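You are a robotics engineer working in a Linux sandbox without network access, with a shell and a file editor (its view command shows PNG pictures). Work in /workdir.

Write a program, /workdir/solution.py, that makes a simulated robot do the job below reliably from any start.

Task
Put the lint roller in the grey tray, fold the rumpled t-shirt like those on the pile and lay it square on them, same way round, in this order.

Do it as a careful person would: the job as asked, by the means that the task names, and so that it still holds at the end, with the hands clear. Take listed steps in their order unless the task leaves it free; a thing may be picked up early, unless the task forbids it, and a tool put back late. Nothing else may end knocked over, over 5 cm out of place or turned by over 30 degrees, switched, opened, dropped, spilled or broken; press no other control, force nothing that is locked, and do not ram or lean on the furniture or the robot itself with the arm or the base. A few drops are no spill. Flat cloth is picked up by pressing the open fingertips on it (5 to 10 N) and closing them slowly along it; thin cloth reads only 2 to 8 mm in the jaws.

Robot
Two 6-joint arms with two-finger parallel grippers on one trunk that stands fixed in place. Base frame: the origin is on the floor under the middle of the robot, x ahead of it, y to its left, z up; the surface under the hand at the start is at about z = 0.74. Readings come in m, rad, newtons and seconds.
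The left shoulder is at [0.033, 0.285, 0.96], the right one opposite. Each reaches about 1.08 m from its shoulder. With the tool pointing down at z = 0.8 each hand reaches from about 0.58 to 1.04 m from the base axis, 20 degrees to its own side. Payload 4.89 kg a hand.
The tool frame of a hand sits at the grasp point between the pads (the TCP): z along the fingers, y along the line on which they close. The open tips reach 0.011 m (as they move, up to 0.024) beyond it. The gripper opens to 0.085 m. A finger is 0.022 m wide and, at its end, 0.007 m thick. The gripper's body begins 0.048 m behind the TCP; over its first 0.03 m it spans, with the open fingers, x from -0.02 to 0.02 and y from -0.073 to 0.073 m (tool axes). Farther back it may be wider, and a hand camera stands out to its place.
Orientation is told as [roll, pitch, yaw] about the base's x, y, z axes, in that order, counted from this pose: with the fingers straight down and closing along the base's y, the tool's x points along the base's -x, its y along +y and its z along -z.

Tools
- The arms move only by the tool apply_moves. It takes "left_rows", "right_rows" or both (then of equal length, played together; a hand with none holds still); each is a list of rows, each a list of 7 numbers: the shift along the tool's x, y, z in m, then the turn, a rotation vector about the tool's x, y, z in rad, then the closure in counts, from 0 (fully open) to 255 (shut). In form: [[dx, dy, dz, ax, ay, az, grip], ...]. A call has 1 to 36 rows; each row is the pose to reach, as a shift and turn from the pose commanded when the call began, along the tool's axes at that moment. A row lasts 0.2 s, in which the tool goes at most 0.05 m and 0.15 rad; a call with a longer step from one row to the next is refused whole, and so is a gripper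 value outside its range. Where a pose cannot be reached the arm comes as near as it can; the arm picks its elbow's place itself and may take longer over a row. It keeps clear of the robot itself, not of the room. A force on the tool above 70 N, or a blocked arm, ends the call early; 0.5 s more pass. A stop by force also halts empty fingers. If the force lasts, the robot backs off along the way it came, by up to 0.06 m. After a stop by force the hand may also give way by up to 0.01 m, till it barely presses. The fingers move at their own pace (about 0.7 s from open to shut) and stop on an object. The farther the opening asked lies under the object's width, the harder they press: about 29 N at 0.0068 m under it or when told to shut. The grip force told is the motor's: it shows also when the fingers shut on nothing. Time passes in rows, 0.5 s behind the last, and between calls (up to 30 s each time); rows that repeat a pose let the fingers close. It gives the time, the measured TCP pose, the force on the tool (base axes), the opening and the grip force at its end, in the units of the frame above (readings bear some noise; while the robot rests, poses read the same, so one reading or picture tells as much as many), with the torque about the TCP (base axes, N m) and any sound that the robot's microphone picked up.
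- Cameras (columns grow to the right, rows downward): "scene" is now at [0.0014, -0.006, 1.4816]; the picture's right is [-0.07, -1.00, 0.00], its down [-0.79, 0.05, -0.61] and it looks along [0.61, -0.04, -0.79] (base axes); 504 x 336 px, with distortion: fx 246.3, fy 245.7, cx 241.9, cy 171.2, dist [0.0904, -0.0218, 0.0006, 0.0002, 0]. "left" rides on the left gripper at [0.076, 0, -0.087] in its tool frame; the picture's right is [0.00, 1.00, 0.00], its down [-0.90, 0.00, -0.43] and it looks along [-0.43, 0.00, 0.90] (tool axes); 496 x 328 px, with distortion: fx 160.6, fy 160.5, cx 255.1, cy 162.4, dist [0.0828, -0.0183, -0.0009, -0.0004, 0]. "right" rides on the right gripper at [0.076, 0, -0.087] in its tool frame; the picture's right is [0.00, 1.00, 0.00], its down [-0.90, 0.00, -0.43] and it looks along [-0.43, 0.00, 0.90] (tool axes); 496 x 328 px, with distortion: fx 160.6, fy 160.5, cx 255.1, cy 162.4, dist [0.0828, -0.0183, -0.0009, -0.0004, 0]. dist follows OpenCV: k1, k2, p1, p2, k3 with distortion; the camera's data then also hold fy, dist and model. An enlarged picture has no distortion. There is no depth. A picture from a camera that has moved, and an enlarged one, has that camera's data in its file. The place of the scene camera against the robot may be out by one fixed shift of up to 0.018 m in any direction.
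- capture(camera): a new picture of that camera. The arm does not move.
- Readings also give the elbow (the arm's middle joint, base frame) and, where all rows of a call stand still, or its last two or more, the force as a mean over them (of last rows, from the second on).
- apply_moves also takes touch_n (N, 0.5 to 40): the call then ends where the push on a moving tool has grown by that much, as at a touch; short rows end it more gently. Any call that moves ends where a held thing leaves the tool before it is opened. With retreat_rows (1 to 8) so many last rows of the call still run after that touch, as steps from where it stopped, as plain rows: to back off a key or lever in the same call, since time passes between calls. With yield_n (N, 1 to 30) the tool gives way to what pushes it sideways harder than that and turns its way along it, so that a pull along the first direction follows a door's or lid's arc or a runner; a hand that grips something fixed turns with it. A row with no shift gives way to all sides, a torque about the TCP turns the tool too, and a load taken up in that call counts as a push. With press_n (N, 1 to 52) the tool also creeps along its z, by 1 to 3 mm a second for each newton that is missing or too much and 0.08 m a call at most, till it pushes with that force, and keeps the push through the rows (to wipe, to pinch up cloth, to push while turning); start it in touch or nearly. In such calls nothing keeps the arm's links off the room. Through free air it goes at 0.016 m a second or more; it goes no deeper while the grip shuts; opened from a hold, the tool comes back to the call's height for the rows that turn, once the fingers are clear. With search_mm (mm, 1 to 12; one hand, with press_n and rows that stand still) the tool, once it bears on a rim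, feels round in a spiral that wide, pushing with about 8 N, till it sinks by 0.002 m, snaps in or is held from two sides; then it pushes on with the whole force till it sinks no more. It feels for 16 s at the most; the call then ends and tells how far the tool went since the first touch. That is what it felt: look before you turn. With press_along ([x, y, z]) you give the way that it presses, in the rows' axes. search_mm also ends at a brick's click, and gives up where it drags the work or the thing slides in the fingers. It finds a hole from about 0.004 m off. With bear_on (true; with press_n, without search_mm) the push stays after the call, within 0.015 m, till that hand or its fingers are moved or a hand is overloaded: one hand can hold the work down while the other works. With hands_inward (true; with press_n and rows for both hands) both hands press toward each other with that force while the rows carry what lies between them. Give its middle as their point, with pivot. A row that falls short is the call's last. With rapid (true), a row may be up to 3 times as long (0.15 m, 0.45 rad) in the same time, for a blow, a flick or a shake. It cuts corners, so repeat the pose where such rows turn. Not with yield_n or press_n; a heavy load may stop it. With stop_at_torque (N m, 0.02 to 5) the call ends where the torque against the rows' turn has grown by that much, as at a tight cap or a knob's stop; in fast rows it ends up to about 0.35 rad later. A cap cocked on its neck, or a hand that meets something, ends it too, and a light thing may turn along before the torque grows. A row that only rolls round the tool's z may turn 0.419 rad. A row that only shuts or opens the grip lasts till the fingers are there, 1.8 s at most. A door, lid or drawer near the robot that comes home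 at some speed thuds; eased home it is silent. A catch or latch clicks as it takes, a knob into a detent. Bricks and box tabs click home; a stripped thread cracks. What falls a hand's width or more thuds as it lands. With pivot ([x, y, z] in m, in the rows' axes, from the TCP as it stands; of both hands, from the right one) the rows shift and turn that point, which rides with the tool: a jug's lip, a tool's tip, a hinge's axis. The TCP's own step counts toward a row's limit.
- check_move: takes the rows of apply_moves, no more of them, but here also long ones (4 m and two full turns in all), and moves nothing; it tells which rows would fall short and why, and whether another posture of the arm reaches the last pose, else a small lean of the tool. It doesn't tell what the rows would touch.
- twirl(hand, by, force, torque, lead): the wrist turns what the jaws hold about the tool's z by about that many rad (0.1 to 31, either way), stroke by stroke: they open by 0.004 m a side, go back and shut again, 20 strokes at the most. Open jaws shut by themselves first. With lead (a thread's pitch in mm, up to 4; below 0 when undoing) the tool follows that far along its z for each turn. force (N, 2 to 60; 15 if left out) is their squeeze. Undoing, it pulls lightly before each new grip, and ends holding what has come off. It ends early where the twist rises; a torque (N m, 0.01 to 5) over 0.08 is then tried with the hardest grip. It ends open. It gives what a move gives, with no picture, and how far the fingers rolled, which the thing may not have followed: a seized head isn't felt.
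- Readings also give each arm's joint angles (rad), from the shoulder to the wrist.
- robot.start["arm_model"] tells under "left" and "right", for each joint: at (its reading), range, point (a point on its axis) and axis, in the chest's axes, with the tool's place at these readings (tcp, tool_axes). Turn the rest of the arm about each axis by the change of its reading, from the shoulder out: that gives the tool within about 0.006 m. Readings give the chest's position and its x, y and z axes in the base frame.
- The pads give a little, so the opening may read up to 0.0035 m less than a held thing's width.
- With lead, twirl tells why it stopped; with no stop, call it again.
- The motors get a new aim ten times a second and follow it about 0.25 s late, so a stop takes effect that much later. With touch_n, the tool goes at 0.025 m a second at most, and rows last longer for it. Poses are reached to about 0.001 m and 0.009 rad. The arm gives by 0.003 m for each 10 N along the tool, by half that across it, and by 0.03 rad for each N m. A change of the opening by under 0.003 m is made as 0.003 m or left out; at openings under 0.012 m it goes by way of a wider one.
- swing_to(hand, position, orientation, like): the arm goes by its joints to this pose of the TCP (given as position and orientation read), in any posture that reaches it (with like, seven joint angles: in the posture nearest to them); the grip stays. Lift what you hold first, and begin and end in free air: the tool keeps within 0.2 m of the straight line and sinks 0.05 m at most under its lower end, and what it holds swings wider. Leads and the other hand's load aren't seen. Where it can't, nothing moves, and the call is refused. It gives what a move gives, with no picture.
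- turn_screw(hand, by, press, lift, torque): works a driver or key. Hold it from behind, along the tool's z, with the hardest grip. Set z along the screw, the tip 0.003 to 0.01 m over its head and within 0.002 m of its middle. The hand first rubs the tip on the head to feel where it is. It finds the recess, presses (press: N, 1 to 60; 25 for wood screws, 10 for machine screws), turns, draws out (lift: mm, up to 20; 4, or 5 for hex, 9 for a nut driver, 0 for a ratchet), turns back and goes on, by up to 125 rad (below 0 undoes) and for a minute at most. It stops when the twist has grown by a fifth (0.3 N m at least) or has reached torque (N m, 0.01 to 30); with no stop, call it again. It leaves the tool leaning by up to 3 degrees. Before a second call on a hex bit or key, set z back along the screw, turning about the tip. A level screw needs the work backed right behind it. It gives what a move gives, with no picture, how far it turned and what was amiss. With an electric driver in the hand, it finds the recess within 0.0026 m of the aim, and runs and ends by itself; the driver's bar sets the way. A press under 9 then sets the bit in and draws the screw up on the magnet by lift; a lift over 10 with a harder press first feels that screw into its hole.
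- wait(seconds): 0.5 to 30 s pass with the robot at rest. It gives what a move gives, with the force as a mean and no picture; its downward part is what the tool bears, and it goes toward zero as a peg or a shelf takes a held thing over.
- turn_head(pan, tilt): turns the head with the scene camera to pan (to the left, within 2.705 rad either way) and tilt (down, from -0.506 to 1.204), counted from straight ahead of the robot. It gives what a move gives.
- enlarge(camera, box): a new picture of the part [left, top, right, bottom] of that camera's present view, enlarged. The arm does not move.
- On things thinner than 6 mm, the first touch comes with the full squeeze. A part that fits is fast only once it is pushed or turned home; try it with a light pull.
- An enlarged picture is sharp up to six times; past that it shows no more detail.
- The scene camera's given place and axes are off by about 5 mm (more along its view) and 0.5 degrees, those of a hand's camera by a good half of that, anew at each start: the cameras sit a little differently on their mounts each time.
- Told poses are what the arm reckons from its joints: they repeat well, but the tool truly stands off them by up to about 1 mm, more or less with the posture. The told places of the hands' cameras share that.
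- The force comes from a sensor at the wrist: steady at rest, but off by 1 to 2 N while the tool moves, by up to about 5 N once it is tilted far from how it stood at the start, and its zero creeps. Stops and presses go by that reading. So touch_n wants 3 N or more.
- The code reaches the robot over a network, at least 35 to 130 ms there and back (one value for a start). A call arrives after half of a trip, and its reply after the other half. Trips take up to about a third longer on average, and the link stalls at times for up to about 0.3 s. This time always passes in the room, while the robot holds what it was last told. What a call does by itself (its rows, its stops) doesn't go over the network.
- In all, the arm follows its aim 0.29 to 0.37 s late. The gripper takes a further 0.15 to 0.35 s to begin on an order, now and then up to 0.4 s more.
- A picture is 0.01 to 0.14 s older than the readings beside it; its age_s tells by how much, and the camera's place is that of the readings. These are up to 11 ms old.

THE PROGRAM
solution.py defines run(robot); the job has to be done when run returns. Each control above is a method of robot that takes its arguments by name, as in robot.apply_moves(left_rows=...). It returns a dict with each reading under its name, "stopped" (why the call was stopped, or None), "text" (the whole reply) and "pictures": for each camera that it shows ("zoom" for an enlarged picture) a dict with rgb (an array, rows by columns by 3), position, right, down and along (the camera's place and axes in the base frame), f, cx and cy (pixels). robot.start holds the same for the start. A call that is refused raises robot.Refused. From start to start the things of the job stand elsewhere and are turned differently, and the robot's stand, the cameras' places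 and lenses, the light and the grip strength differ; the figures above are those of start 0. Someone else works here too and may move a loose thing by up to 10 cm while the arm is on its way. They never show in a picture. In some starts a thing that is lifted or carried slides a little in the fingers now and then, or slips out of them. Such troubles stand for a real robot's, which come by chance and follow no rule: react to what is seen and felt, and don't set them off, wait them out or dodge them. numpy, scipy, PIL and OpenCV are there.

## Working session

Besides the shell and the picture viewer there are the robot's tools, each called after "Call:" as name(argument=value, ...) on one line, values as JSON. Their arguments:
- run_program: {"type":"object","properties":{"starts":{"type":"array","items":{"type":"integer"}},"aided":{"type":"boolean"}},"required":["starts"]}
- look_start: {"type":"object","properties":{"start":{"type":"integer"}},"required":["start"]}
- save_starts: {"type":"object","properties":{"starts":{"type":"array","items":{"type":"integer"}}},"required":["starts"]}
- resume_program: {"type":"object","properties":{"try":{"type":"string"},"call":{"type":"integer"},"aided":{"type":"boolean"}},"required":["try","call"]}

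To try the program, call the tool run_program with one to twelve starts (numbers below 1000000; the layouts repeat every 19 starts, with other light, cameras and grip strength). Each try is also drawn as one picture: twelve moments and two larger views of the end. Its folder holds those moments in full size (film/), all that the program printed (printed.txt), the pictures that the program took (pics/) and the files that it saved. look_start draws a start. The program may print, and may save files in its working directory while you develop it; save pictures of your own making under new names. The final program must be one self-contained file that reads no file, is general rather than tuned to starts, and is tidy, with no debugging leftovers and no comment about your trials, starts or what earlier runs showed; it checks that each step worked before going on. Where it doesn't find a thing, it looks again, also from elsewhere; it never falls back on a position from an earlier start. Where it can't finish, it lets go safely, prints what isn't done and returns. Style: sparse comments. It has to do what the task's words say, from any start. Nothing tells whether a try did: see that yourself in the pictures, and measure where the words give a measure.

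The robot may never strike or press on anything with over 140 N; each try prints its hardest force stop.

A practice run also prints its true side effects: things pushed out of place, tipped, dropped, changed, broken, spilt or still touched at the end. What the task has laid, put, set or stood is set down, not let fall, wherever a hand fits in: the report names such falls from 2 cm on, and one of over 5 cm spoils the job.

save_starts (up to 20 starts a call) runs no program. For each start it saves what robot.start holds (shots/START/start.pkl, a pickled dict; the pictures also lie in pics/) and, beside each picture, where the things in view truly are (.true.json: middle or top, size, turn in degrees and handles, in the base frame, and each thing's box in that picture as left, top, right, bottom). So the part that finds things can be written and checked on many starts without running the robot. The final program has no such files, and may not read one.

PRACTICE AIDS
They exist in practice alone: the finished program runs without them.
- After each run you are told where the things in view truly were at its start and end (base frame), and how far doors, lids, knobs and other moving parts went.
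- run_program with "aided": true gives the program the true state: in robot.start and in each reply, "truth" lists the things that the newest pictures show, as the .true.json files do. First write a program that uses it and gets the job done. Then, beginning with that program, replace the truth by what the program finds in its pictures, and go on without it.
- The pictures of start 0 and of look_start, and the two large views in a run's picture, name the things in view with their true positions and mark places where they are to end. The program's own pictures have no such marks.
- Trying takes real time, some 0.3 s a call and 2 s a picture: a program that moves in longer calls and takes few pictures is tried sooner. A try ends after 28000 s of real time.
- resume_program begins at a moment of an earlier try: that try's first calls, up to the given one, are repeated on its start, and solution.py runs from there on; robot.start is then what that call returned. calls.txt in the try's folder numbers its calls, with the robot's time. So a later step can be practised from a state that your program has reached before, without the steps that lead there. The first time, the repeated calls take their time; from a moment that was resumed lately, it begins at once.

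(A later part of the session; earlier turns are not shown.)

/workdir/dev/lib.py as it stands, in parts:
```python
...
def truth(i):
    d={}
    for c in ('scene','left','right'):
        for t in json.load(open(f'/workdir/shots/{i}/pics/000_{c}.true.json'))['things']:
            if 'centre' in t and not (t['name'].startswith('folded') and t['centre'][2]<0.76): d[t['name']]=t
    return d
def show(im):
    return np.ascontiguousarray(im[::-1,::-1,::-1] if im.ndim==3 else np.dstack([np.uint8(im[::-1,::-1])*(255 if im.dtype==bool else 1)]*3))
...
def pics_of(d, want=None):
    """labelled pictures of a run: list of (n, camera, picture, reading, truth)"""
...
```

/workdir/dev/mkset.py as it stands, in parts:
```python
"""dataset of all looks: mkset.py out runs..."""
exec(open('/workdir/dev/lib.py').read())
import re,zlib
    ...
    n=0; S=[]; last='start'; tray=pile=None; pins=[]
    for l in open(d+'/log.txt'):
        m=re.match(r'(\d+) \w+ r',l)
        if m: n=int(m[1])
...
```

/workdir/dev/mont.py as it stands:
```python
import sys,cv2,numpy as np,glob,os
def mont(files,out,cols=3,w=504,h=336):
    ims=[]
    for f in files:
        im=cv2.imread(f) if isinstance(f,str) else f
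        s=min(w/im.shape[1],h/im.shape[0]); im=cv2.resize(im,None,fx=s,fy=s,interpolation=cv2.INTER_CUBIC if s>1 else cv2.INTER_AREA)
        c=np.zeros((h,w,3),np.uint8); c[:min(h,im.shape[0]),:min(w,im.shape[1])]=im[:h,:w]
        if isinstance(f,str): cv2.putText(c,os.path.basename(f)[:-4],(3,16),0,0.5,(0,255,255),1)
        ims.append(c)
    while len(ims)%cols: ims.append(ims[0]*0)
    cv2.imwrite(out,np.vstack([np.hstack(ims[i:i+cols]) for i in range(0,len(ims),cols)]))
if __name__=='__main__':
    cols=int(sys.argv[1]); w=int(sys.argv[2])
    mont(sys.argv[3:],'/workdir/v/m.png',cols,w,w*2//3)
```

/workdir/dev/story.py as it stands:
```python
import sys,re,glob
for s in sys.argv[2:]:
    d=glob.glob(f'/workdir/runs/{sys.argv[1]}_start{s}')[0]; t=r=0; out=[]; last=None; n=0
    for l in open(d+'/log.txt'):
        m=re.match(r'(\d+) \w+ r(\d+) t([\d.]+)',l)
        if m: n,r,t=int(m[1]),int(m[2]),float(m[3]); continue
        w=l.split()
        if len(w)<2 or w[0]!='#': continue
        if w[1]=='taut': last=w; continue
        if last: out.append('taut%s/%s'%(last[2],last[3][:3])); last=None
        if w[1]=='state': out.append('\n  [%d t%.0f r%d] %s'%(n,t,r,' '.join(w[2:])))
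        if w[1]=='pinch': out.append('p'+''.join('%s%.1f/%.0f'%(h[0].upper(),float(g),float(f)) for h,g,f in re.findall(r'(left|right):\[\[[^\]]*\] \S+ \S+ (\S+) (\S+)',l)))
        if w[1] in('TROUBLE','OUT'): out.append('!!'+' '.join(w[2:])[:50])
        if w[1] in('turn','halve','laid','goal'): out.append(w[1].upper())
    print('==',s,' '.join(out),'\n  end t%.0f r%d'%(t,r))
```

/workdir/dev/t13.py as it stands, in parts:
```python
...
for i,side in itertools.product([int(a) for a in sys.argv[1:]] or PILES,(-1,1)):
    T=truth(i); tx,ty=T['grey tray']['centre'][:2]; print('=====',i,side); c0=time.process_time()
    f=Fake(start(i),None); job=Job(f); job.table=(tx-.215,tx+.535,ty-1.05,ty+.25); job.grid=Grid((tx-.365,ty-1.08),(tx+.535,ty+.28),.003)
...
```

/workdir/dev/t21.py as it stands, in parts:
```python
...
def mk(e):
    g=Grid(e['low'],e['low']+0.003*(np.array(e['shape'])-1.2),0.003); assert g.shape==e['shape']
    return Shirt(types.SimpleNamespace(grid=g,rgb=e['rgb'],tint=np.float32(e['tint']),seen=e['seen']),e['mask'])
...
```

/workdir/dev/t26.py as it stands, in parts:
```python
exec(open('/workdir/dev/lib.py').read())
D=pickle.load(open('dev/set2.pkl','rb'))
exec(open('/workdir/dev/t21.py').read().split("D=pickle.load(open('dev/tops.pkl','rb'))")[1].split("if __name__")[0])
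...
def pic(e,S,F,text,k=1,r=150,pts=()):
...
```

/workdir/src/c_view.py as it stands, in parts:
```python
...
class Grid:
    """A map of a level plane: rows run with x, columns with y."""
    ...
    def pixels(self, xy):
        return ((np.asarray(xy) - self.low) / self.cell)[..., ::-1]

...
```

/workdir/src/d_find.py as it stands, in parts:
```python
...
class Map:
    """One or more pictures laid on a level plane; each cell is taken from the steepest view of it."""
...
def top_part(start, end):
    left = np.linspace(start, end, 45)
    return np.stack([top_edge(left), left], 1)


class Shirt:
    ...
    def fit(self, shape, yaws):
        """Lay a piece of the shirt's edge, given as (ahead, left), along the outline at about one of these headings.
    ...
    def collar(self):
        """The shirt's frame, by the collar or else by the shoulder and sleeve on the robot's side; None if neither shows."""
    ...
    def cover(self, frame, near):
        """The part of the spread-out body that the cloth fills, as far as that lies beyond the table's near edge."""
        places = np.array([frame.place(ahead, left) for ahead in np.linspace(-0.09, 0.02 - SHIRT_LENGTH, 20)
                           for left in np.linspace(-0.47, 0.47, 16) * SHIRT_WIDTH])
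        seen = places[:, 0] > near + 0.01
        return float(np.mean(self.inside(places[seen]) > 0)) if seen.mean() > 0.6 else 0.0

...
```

```bash
cd /workdir && python3 dev/story.py 023 1008 1009 1010 1011 1012 1013 1014 1015 1016 1017 1018 1019 2>&1 | cut -c1-230 | sed 's/stopped in row [0-9]* //g; s/ hand): the held thing le[ft ]*/ SLIP)/g; s/ hand): the force on the to[ol ]*/ FORCE)/g'
```

```text
== 1008 
  [32 t47 r87] None [12.24 False] False 0 pR5.6/7 pL5.0/9 taut0.758/0.3 !!(right SLIP)pR5.0/8 taut0.686/2.0 pL5.3/7 taut0.718/2.0 pR4.3/7 taut0.709/2.3 pL3.6/2 taut0.777/2.1 
  [148 t252 r3155] [[0.674 -0.372] -138.2 0.659] [1.809 True] False 0 TURN pR3.6/37L3.6/1 taut0.640/2.6 
  [169 t290 r3639] [[0.850 -0.459] -91.16 0.869] [2.130 False] False 1 TURN pR5.0/6L3.3/36 !!(left SLIP)pL4.3/32 taut0.662/2.1 pR5.0/7 taut0.647/2.3 pL4.3/4 taut0.752/2.0 
  [241 t429 r5488] None [5.417 False] False 0 pL5.9/9 pR5.3/8 taut0.755/1.8 
  [275 t496 r6233] [[0.789 -0.435] -126.8 0.553] [1.569 False] False 0 TURN pR3.3/37L6.3/14 taut0.565/3.0 
  [294 t530 r6651] [[0.817 -0.447] -88.65 0.920] [4.304 True] True 1 !!halve the middle of the shirt is out of reach pR3.3/5 pL5.0/5 taut0.727/2.1 
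  [330 t597 r7202] [[0.754 -0.012] -22.92 0.000] [3.875 False] False 0 pR5.0/6 pL7.3/19 taut0.726/2.0 
  [364 t658 r7683] [[1.019 0.082] 170.5 0.000] [3.810 False] False 0 
  end t682 r7723
== 1009 
  [38 t63 r107] None [13.53 False] False 0 pL6.8/8 pR5.2/7 taut0.717/1.9 pL6.0/10 taut0.719/2.0 pR6.0/19 taut0.665/1.9 pL5.2/8 taut0.680/1.9 
  [122 t225 r2721] [[0.467 0.452] 142.7 0.722] [3.547 False] False 0 TURN pL6.4/17R5.6/8 taut0.569/2.9 
  [137 t253 r3122] [[0.676 0.603] 100.8 0.847] [2.559 True] False 1 TURN pL4.4/6R3.6/7 taut0.614/2.9 
  [157 t290 r3556] [[0.707 0.608] 96.31 0.919] [1.441 False] False 2 TURN pL4.8/4R4.4/5 taut0.568/2.7 
  [177 t333 r4148] [[0.683 0.594] 102.6 0.887] [4.422 True] True 3 HALVE pL3.6/26R5.6/6 
  [197 t360 r4475] [[0.732 0.377] 81.09 0.468] [2.398 True] False 3 TURN !!turn_over the near side of the shirt is hidden pL7.6/17 pR4.8/4 taut0.604/2.1 pL5.6/8 taut0.803/1.8 
  [251 t464 r5716] [[0.599 0.028] -125.5 0.631] [2.296 False] False 0 TURN pR3.6/19L6.0/10 taut0.573/2.3 
  [270 t496 r6108] [[0.754 -0.035] -86.71 0.728] [1.611 True] True 1 TURN pR5.2/4L5.6/8 taut0.543/1.6 !!(right SLIP)pR6.0/8 taut0.706/2.1 !!(right SLIP)
  [310 t577 r7042] None [5.797 False] False 0 pR10.0/16 pL5.6/8 taut0.576/2.1 pR5.6/6 taut0.689/2.2 pL5.2/8 taut0.723/1.8 
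  [375 t706 r8172] None [4.892 False] False 0 
  end t744 r8243
== 1010 !!the lint roller is no longer there 
  [41 t63 r91] None [12.88 False] False 0 pR5.9/6 pL7.3/25 taut0.740/1.9 
  [75 t122 r1099] None [4.716 False] False 0 pR5.3/6 pL6.8/26 taut0.752/2.1 
  [111 t190 r2204] None [5.433 False] False 0 pR5.5/5 pL6.8/27 taut0.731/1.8 
  [149 t260 r3169] None [5.624 False] False 0 pR4.4/2 pL7.9/24 taut0.755/2.4 
  [186 t322 r4019] None [4.447 False] False 0 pL4.0/3 pR4.8/7 taut0.777/1.8 
  [226 t390 r4846] [[0.636 -0.171] -138.1 0.634] [2.499 True] False 0 TURN pR4.8/5L4.0/5 taut0.613/2.3 
  [247 t433 r5315] [[0.784 -0.286] -89.57 0.872] [2.481 False] False 1 TURN pR3.5/34L3.5/35 taut0.586/2.5 
  [266 t465 r5675] [[0.724 -0.312] -90.39 1.000] [2.568 True] True 2 HALVE pL4.8/8R4.4/5 
  [291 t492 r5950] [[0.632 -0.026] -91.87 0.497] [5.761 True] False 2 GOAL pL8.8/15R7.9/5 LAID 
  end t588 r6745
== 1011 
  [34 t51 r101] None [13.19 False] False 0 pR5.6/7 pL5.9/32 taut0.774/2.3 
  [68 t110 r1051] None [5.688 False] False 0 pR4.3/8 pL5.6/15 taut0.757/1.9 
  [102 t170 r1897] None [6.384 False] False 0 pR4.3/14 pL5.3/11 taut0.749/2.1 
  [141 t237 r2768] None [6.285 False] False 0 pR3.1/3 pL5.3/10 taut0.785/1.8 
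  [176 t297 r3522] None [4.502 False] False 0 pR4.0/4 pL4.7/10 taut0.762/2.3 
  [211 t363 r4371] None [4.780 False] False 0 pR4.3/7 pL4.0/14 taut0.760/1.9 
  [246 t423 r5134] None [4.811 True] False 0 pR3.7/5 pL3.7/32 !!(left SLIP)pL4.3/11 taut0.776/2.1 
  [294 t516 r6199] None [4.165 False] False 0 pR4.0/13 pL5.3/16 taut0.745/1.8 
  [335 t580 r6943] None [5.294 False] False 0 pR5.3/6 pL3.1/24 taut0.797/1.9 
  [374 t652 r7516] [[0.618 -0.237] -134 0.634] [1.656 False] False 0 
  end t676 r7547
== 1012 
  [32 t52 r88] None [11.75 False] False 0 pR6.2/9 pL3.5/38 taut0.707/1.9 pR5.1/6 taut0.737/1.8 
  [89 t152 r1737] None [5.746 False] False 0 pR5.9/6 pL4.7/8 taut0.742/2.2 
  [124 t212 r2423] [[0.677 0.072] 145.7 0.534] [1.267 False] False 0 TURN pL5.5/12R4.3/5 taut0.495/2.4 
  [150 t247 r2912] [[0.730 0.226] 90.38 0.766] [1.414 False] True 1 TURN pL4.3/6R6.6/28 !!(left SLIP)pL5.9/11 taut0.576/2.8 pR3.5/6 taut0.715/2.3 pL3.5/38 taut0.809/2.1 
  [225 t383 r5055] [[0.652 0.147] 139.3 0.669] [1.492 False] False 0 TURN pL3.5/38R3.5/1 taut0.591/2.2 
  [246 t418 r5464] [[0.726 0.279] 89.13 0.950] [1.895 True] True 1 HALVE pL4.7/7R3.1/38 !!(right SLIP)pR3.9/4 taut0.576/2.2 pL4.7/9 taut0.804/1.8 
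  [308 t522 r6736] [[0.653 0.148] 137.5 0.637] [1.286 False] False 0 TURN pL5.5/6R2.3/6 taut0.597/2.4 
  [331 t569 r7135] [[0.731 0.290] 89.33 0.969] [1.676 True] True 1 HALVE pL4.3/6R3.1/38 !!(right SLIP)pR4.3/2 taut0.576/2.2 pL5.1/9 taut0.800/1.8 
  [393 t673 r7960] [[0.663 0.148] 137.7 0.634] [1.377 False] False 0 
  end t696 r8005
== 1013 
  [31 t45 r88] None [11.56 False] False 0 pR5.7/4 pL4.7/6 taut0.784/1.9 
  [66 t108 r1070] [[0.502 0.259] 135.2 0.662] [1.179 True] False 0 TURN pL4.4/5R4.7/7 taut0.646/2.9 !!(right FORCE)!!(right FORCE)
  [92 t155 r1638] [[0.689 0.360] 90.91 0.894] [1.781 False] False 1 TURN pL4.4/8R2.9/3 taut0.600/2.6 !!(left FORCE)!!(left FORCE)
  [116 t194 r2041] [[0.670 0.379] 91.29 0.956] [2.698 True] False 2 TURN pL3.1/23R3.9/6 taut0.623/2.6 !!(right FORCE)!!(right FORCE)
  [140 t232 r2423] [[0.699 0.362] 88.1 0.909] [2.413 False] False 3 TURN pL3.1/41R3.9/4 !!(left SLIP)pL6.0/11 taut0.763/1.8 
  [177 t295 r3239] None [4.886 False] False 0 pL3.9/5 pR4.7/7 taut0.772/2.2 
  [216 t360 r4079] [[0.504 -0.260] -135.1 0.644] [1.588 False] False 0 TURN pR4.4/6L3.6/7 taut0.585/2.4 !!(right FORCE)!!(right FORCE)
  [242 t403 r4553] [[0.658 -0.371] -89.91 0.916] [1.646 True] False 1 TURN pR4.4/5L3.6/3 taut0.626/2.6 !!(left FORCE)
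  [264 t438 r5006] [[0.706 -0.353] -87.44 0.919] [1.522 False] False 2 TURN pR4.4/4L8.1/0 taut0.588/2.5 !!(right FORCE)!!(right FORCE)
  [289 t484 r5480] [[0.665 -0.367] -85.01 0.925] [5.293 True] False 3 TURN pR4.4/5L5.7/9 taut0.593/3.0 !!(left FORCE)!!(left FORCE)
  [312 t526 r5912] [[0.704 -0.327] -89.19 0.919] [2.822 False] False 4 TURN pR3.9/15L3.6/8 taut0.581/2.3 !!(right FORCE)!!(right FORCE)
  [336 t563 r6290] [[0.661 -0.356] -85.49 0.909] [4.778 True] False 5 pR4.4/7 pL4.4/7 taut0.737/2.1 
  [371 t624 r6886] [[0.481 -0.244] -136.4 0.634] [2.072 False] False 0 
  end t647 r6919
== 1014 
  [31 t48 r96] None [13.43 False] False 0 pR6.1/5 pL5.3/7 taut0.774/1.9 
  [68 t114 r1087] [[0.665 0.320] 134.9 0.662] [1.895 True] False 0 TURN pL4.9/3R4.6/5 taut0.631/2.9 
  [90 t154 r1644] [[0.760 0.394] 89.48 0.894] [1.866 False] False 1 TURN pL4.6/4R3.4/4 taut0.599/2.8 
  [111 t191 r2110] [[0.730 0.409] 92.14 0.963] [2.646 True] True 2 HALVE pL3.4/27R4.9/3 
  [135 t221 r2478] [[0.650 0.390] 89.97 0.466] [3.915 True] False 2 GOAL pL8.4/6R8.7/4 LAID 
  end t315 r3354
== 1015 
  [31 t50 r98] None [12.25 False] False 0 pR4.9/12 pL3.5/44 taut0.731/2.2 
  [63 t106 r1057] [[0.598 0.263] 129.3 0.594] [1.363 True] False 0 TURN pL4.3/4R5.2/10 taut0.629/2.5 
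  [82 t140 r1542] [[0.726 0.305] 89.86 0.912] [1.279 False] False 1 TURN pL4.1/5R4.9/4 taut0.585/2.5 
  [101 t176 r2031] [[0.680 0.306] 95.11 0.959] [1.353 True] True 2 HALVE pL4.3/7R13.3/0 
  [126 t216 r2554] [[0.606 -0.072] -87.71 0.481] [5.553 True] False 2 GOAL pL10.7/0R8.1/4 LAID 
  end t314 r3487
== 1016 
  [38 t60 r109] None [9.817 False] False 0 pL7.3/19 pR3.9/5 taut0.696/1.8 pL5.2/26 taut0.801/2.1 
  [98 t158 r1739] [[0.597 0.094] -126.5 0.525] [1.012 False] False 0 TURN pR4.7/6L6.0/10 taut0.515/2.5 
  [122 t195 r2249] [[0.705 0.010] -84.7 0.716] [1.513 True] True 1 TURN !!turn_over the near side of the shirt is hidden pL6.0/11 pR5.7/9 taut0.720/1.8 
  [156 t256 r2990] None [5.591 False] False 0 pL6.5/6 pR4.4/4 taut0.790/2.0 
  [201 t333 r3889] [[0.557 0.086] -128.9 0.566] [1.255 False] False 0 TURN pR5.7/10L5.7/9 taut0.516/2.2 
  [226 t366 r4343] [[0.741 -0.001] -74.87 0.728] [5.550 True] True 1 TURN pR4.7/6L4.4/5 !!(left SLIP)pL4.7/8 taut0.732/1.8 
  [261 t427 r5161] [[0.756 0.020] -110.5 0.316] [1.312 False] False 0 pL6.5/10 pR5.2/10 taut0.762/1.9 
  [295 t487 r5806] None [5.051 False] False 0 pL6.0/9 pR5.2/8 taut0.763/2.0 
  [329 t548 r6481] [[0.711 0.017] -109.9 0.484] [3.786 False] False 0 TURN pR4.4/6L5.2/10 taut0.585/2.6 
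  [349 t582 r6816] [[0.706 -0.019] -83.94 0.963] [5.369 True] True 1 TURN pR5.2/10L6.8/0 taut0.623/2.5 
  [369 t615 r7105] [[0.825 0.003] -83.19 0.906] [2.692 False] False 2 
  end t655 r7169
== 1017 
  [31 t45 r82] None [11.59 False] False 0 pR5.7/9 !!(right SLIP)
  [45 t71 r501] [[0.686 0.057] -1.100 0.000] [3.993 False] False 0 pL4.5/8 pR6.0/18 taut0.662/2.1 pL3.6/43 taut0.712/1.8 !!(left SLIP)
  [94 t164 r1959] None [4.550 False] False 0 pR3.9/12 pL6.0/34 taut0.741/2.7 
  [130 t223 r2661] None [6.625 False] False 0 pR4.5/13 pL3.6/43 taut0.761/2.1 
  [167 t282 r3276] None [5.639 False] False 0 pL5.1/4 pR4.8/11 taut0.784/1.8 
  [204 t343 r4094] [[0.622 -0.242] -135.3 0.625] [3.931 False] False 0 TURN pR4.5/9L3.9/4 taut0.495/0.3 !!(right SLIP)pR5.1/10 taut0.792/2.0 
  [246 t418 r5095] [[0.598 -0.231] -137.2 0.669] [2.343 False] False 0 TURN pR3.6/42L3.6/9 taut0.584/3.3 
  [265 t454 r5517] [[0.727 -0.364] -93.49 0.875] [2.921 True] True 1 TURN pR4.5/7L4.8/8 taut0.615/2.2 
  [283 t483 r5831] [[0.770 -0.355] -89.03 0.912] [1.102 False] False 2 TURN pR3.9/6L3.6/8 taut0.561/2.2 
  [301 t513 r6162] [[0.719 -0.363] -88.37 0.947] [1.614 True] True 3 HALVE pL4.8/10R3.6/43 
  [317 t539 r6460] [[0.622 -0.010] -88.82 0.450] [5.890 True] False 3 GOAL pL5.1/10R5.1/16 LAID 
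  end t642 r7110
== 1018 !!(right SLIP)
  [44 t70 r116] None [11.71 False] False 0 pR6.7/18 pL4.3/6 taut0.625/1.9 pR4.3/4 taut0.793/2.0 
  [100 t170 r1765] [[0.640 0.154] 138.9 0.634] [1.145 True] False 0 TURN pL6.7/1R3.2/10 taut0.628/2.5 
  [120 t205 r2171] [[0.825 0.284] 86.77 0.909] [2.311 False] False 1 TURN pL4.3/6R4.1/4 taut0.589/2.2 
  [139 t238 r2633] [[0.734 0.281] 91.32 1.000] [2.815 True] True 2 HALVE pL4.3/4R4.3/4 
  [164 t280 r3237] [[0.834 0.248] 62.65 0.454] [6.693 True] False 2 TURN !!turn_over the near side of the shirt is hidden pL6.1/9 pR4.3/9 taut0.627/2.4 pL3.5/2 taut0.800/2.3 
  [219 t375 r4597] [[0.643 -0.319] -139.2 0.641] [2.261 True] False 0 TURN pR4.3/5L3.5/1 taut0.650/2.6 
  [241 t416 r5152] [[0.819 -0.429] -88.44 0.934] [2.023 False] False 1 TURN pR4.3/6L4.3/3 taut0.613/2.7 
  [263 t451 r5548] [[0.735 -0.423] -91.66 0.975] [4.064 True] True 2 HALVE pL4.1/4R3.5/42 
  [280 t481 r5855] [[0.687 -0.084] -93.2 0.481] [5.595 True] False 2 GOAL pL5.5/18R8.1/8 LAID 
  end t581 r6719
== 1019 
  [32 t47 r80] None [12.94 False] False 0 pR6.0/6 pL6.0/13 taut0.654/0.9 !!(right SLIP)pR5.6/9 taut0.757/1.8 
  [89 t144 r1730] [[0.717 0.210] 125.9 0.562] [1.604 True] False 0 TURN pL4.4/5R4.8/8 taut0.629/2.4 
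  [109 t185 r2218] [[0.760 0.297] 93.87 0.872] [1.580 False] False 1 TURN pL4.8/9R3.2/4 taut0.596/2.9 
  [130 t223 r2705] [[0.718 0.323] 91.12 0.981] [2.784 True] True 2 HALVE pL4.0/13R3.6/33 !!(right SLIP)pR6.0/26 taut0.586/2.3 pL4.4/7 taut0.774/1.8 
  [185 t325 r4308] None [4.322 False] False 0 pL4.4/5 pR4.4/12 taut0.805/2.0 
  [222 t389 r5076] [[0.673 -0.305] -136.1 0.616] [1.717 False] False 0 TURN pR4.8/7L3.6/7 taut0.602/2.5 
  [243 t422 r5482] [[0.720 -0.387] -91.32 0.969] [1.341 True] True 1 HALVE pL3.6/34R3.2/34 
  [260 t450 r5795] [[0.656 -0.041] -86.92 0.456] [7.105 True] False 1 GOAL pL8.4/8R8.4/6 LAID 
  end t548 r6589
```

```bash
cd /workdir && python3 dev/mkset.py dev/set4.pkl runs/023_start* | tail -1; sed -i "s#D=pickle.load(open('dev/set2.pkl','rb'))#D=pickle.load(open(os.environ.get('SET','dev/set4.pkl'),'rb'))#" dev/t26.py; cat > dev/t32.py <<'EOF'
exec(open('/workdir/dev/t26.py').read().split("if __name__=='__main__':")[0])
import re; ims=[]
for e in D:
    if not re.match(sys.argv[1],e['name']+' '+e['last']+' '+e['line']) : continue
    S=mk(e); F=S.collar(); m=S.miss
    t='%.1f'%(1e3*m)
    if F: t+=' c%.2f'%S.cover(F,e['near'])
    else: F=S.fit(top_part(-0.14,0.14),np.arange(-np.pi,np.pi,0.08))[0]; t+=' X'
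    im=pic(e,S,F,t,1,160); ims.append(im)
k=int(sys.argv[2]) if len(sys.argv)>2 else 0
print(len(ims)); mont(ims[30*k:30*k+30],'v/m.png',6,320,272)
EOF
python3 dev/t32.py '.* shake # state (None|.* 0.000\])'
```

```text
runs/023_start1019 98
23
```

View /workdir/v/m.png

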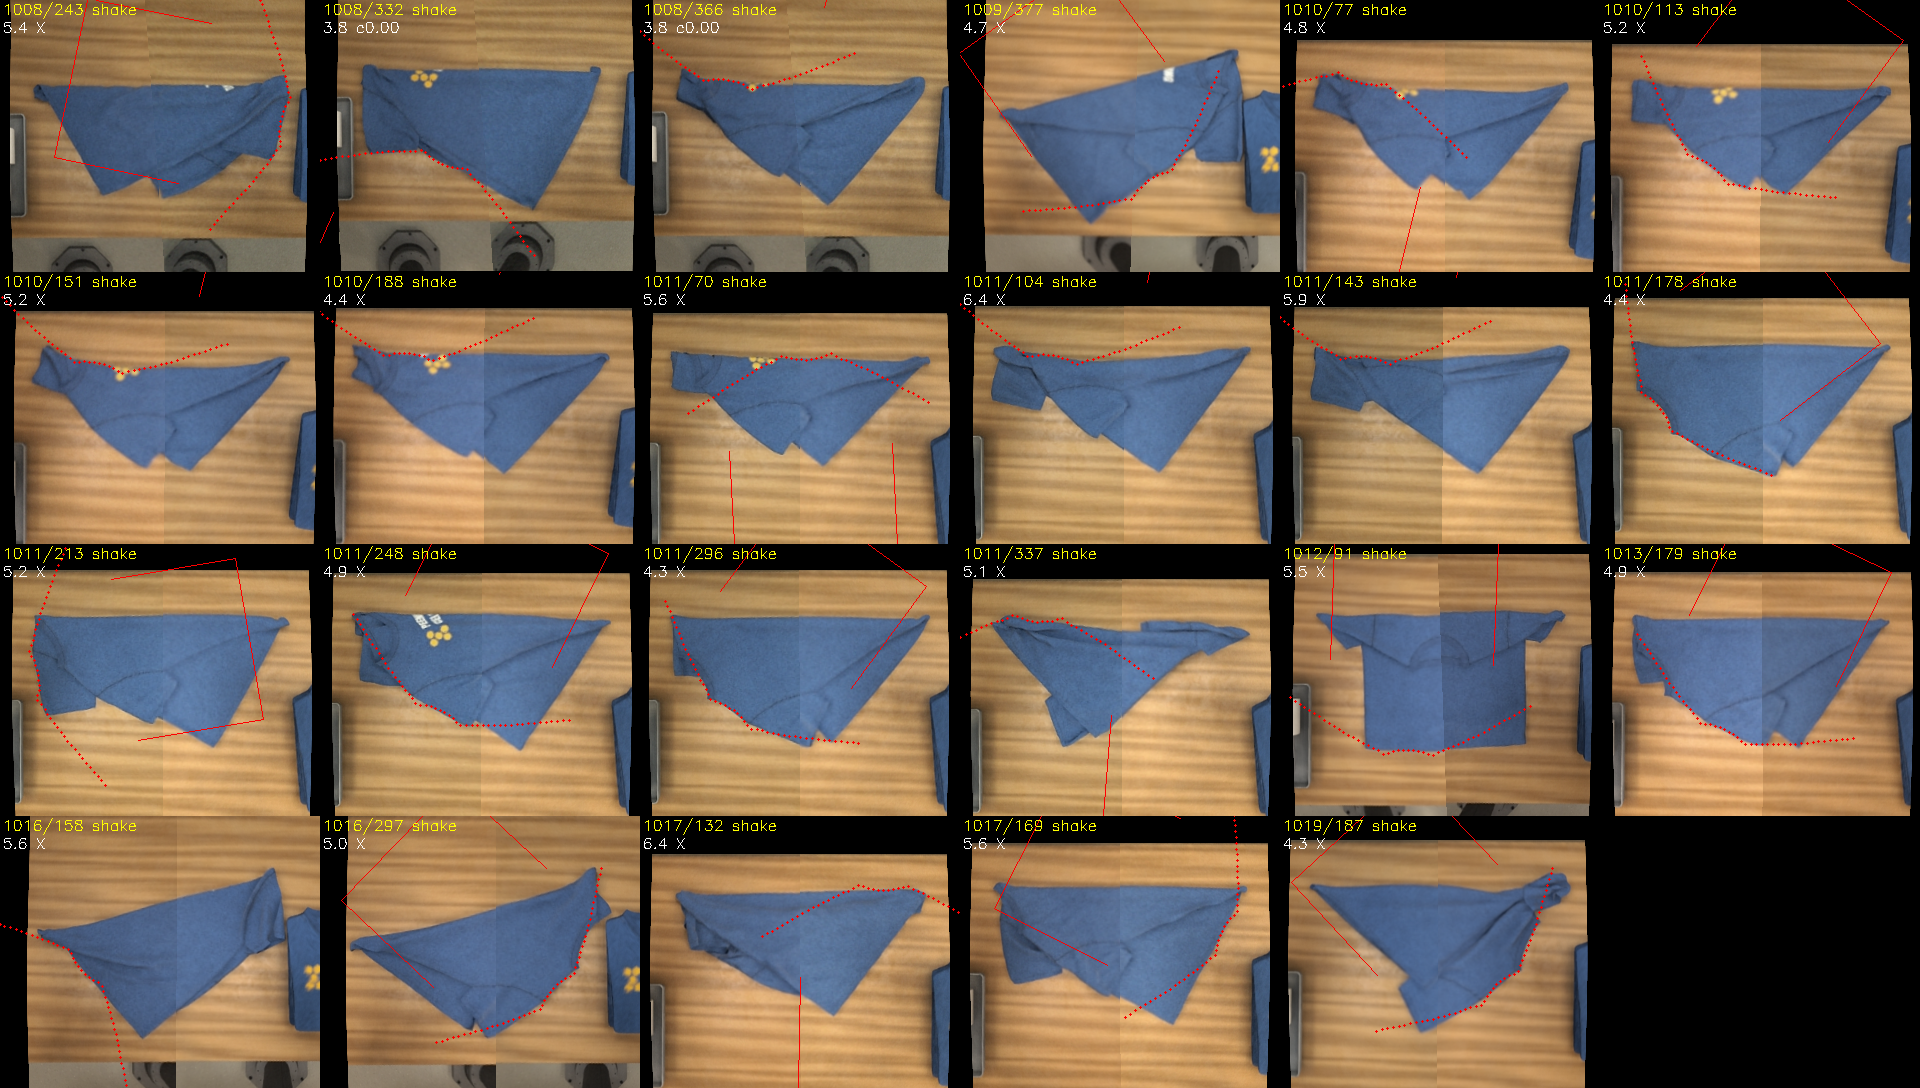

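```bash
cd /workdir && cat > dev/t33.py <<'EOF'
"""trail pictures with grip and the width that followed"""
exec(open('/workdir/dev/lib.py').read())
import re
ims=[]
for d in sys.argv[2:]:
    num=int(d.split('start')[1]); tx,ty=truth(num%19)['grey tray']['centre'][:2]; n=0; cur=None; items=[]
    for l in open(d+'/log.txt'):
        m=re.match(r'(\d+) \w+ r',l)
        if m: n=int(m[1])
        if l.startswith('# hang'): cur=dict(n=n+2,grip=None,w=None,st=''); items.append(cur)
        if cur and l.startswith('# pinch') and cur['grip'] is None:
            cur['grip']=[float(x) for x in re.findall(r'-?\d+\.\d+',l)[:2]]; cur['h']=l[9]
        if cur and l.startswith('# taut'): cur['w']=l.split()[2]
        if cur and l.startswith('# state'): cur['st']='X' if 'None' in l or '0.000]' in l else 'OK'; cur=None
    P={p[0]:p for p in pics_of(d,{i['n'] for i in items})}
    for i in items:
        if i['n'] not in P or i['grip'] is None: continue
        c=np.array(i['grip']); s=1 if i['h']=='l' else -1
        g=Grid(c-(.2,.2+.1*s),c+(.2,.2-.1*s),.0016); im=show(Map(g,[P[i['n']][2]],.746).rgb)
        cv2.circle(im,tuple(np.int32(np.array(g.shape[::-1])-1-g.pixels(c))),4,(0,0,255),-1)
        cv2.putText(im,'%d/%d %s %s %s'%(num,i['n'],i['h'],i['w'],i['st']),(2,14),0,.5,(0,255,255),1); ims.append(im)
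k=int(sys.argv[1]); print(len(ims)); mont(ims[32*k:32*k+32],'v/m.png',8,245,245)
EOF
python3 dev/t33.py 0 runs/023_start101[01457] runs/023_start1013
```

```text
27
```

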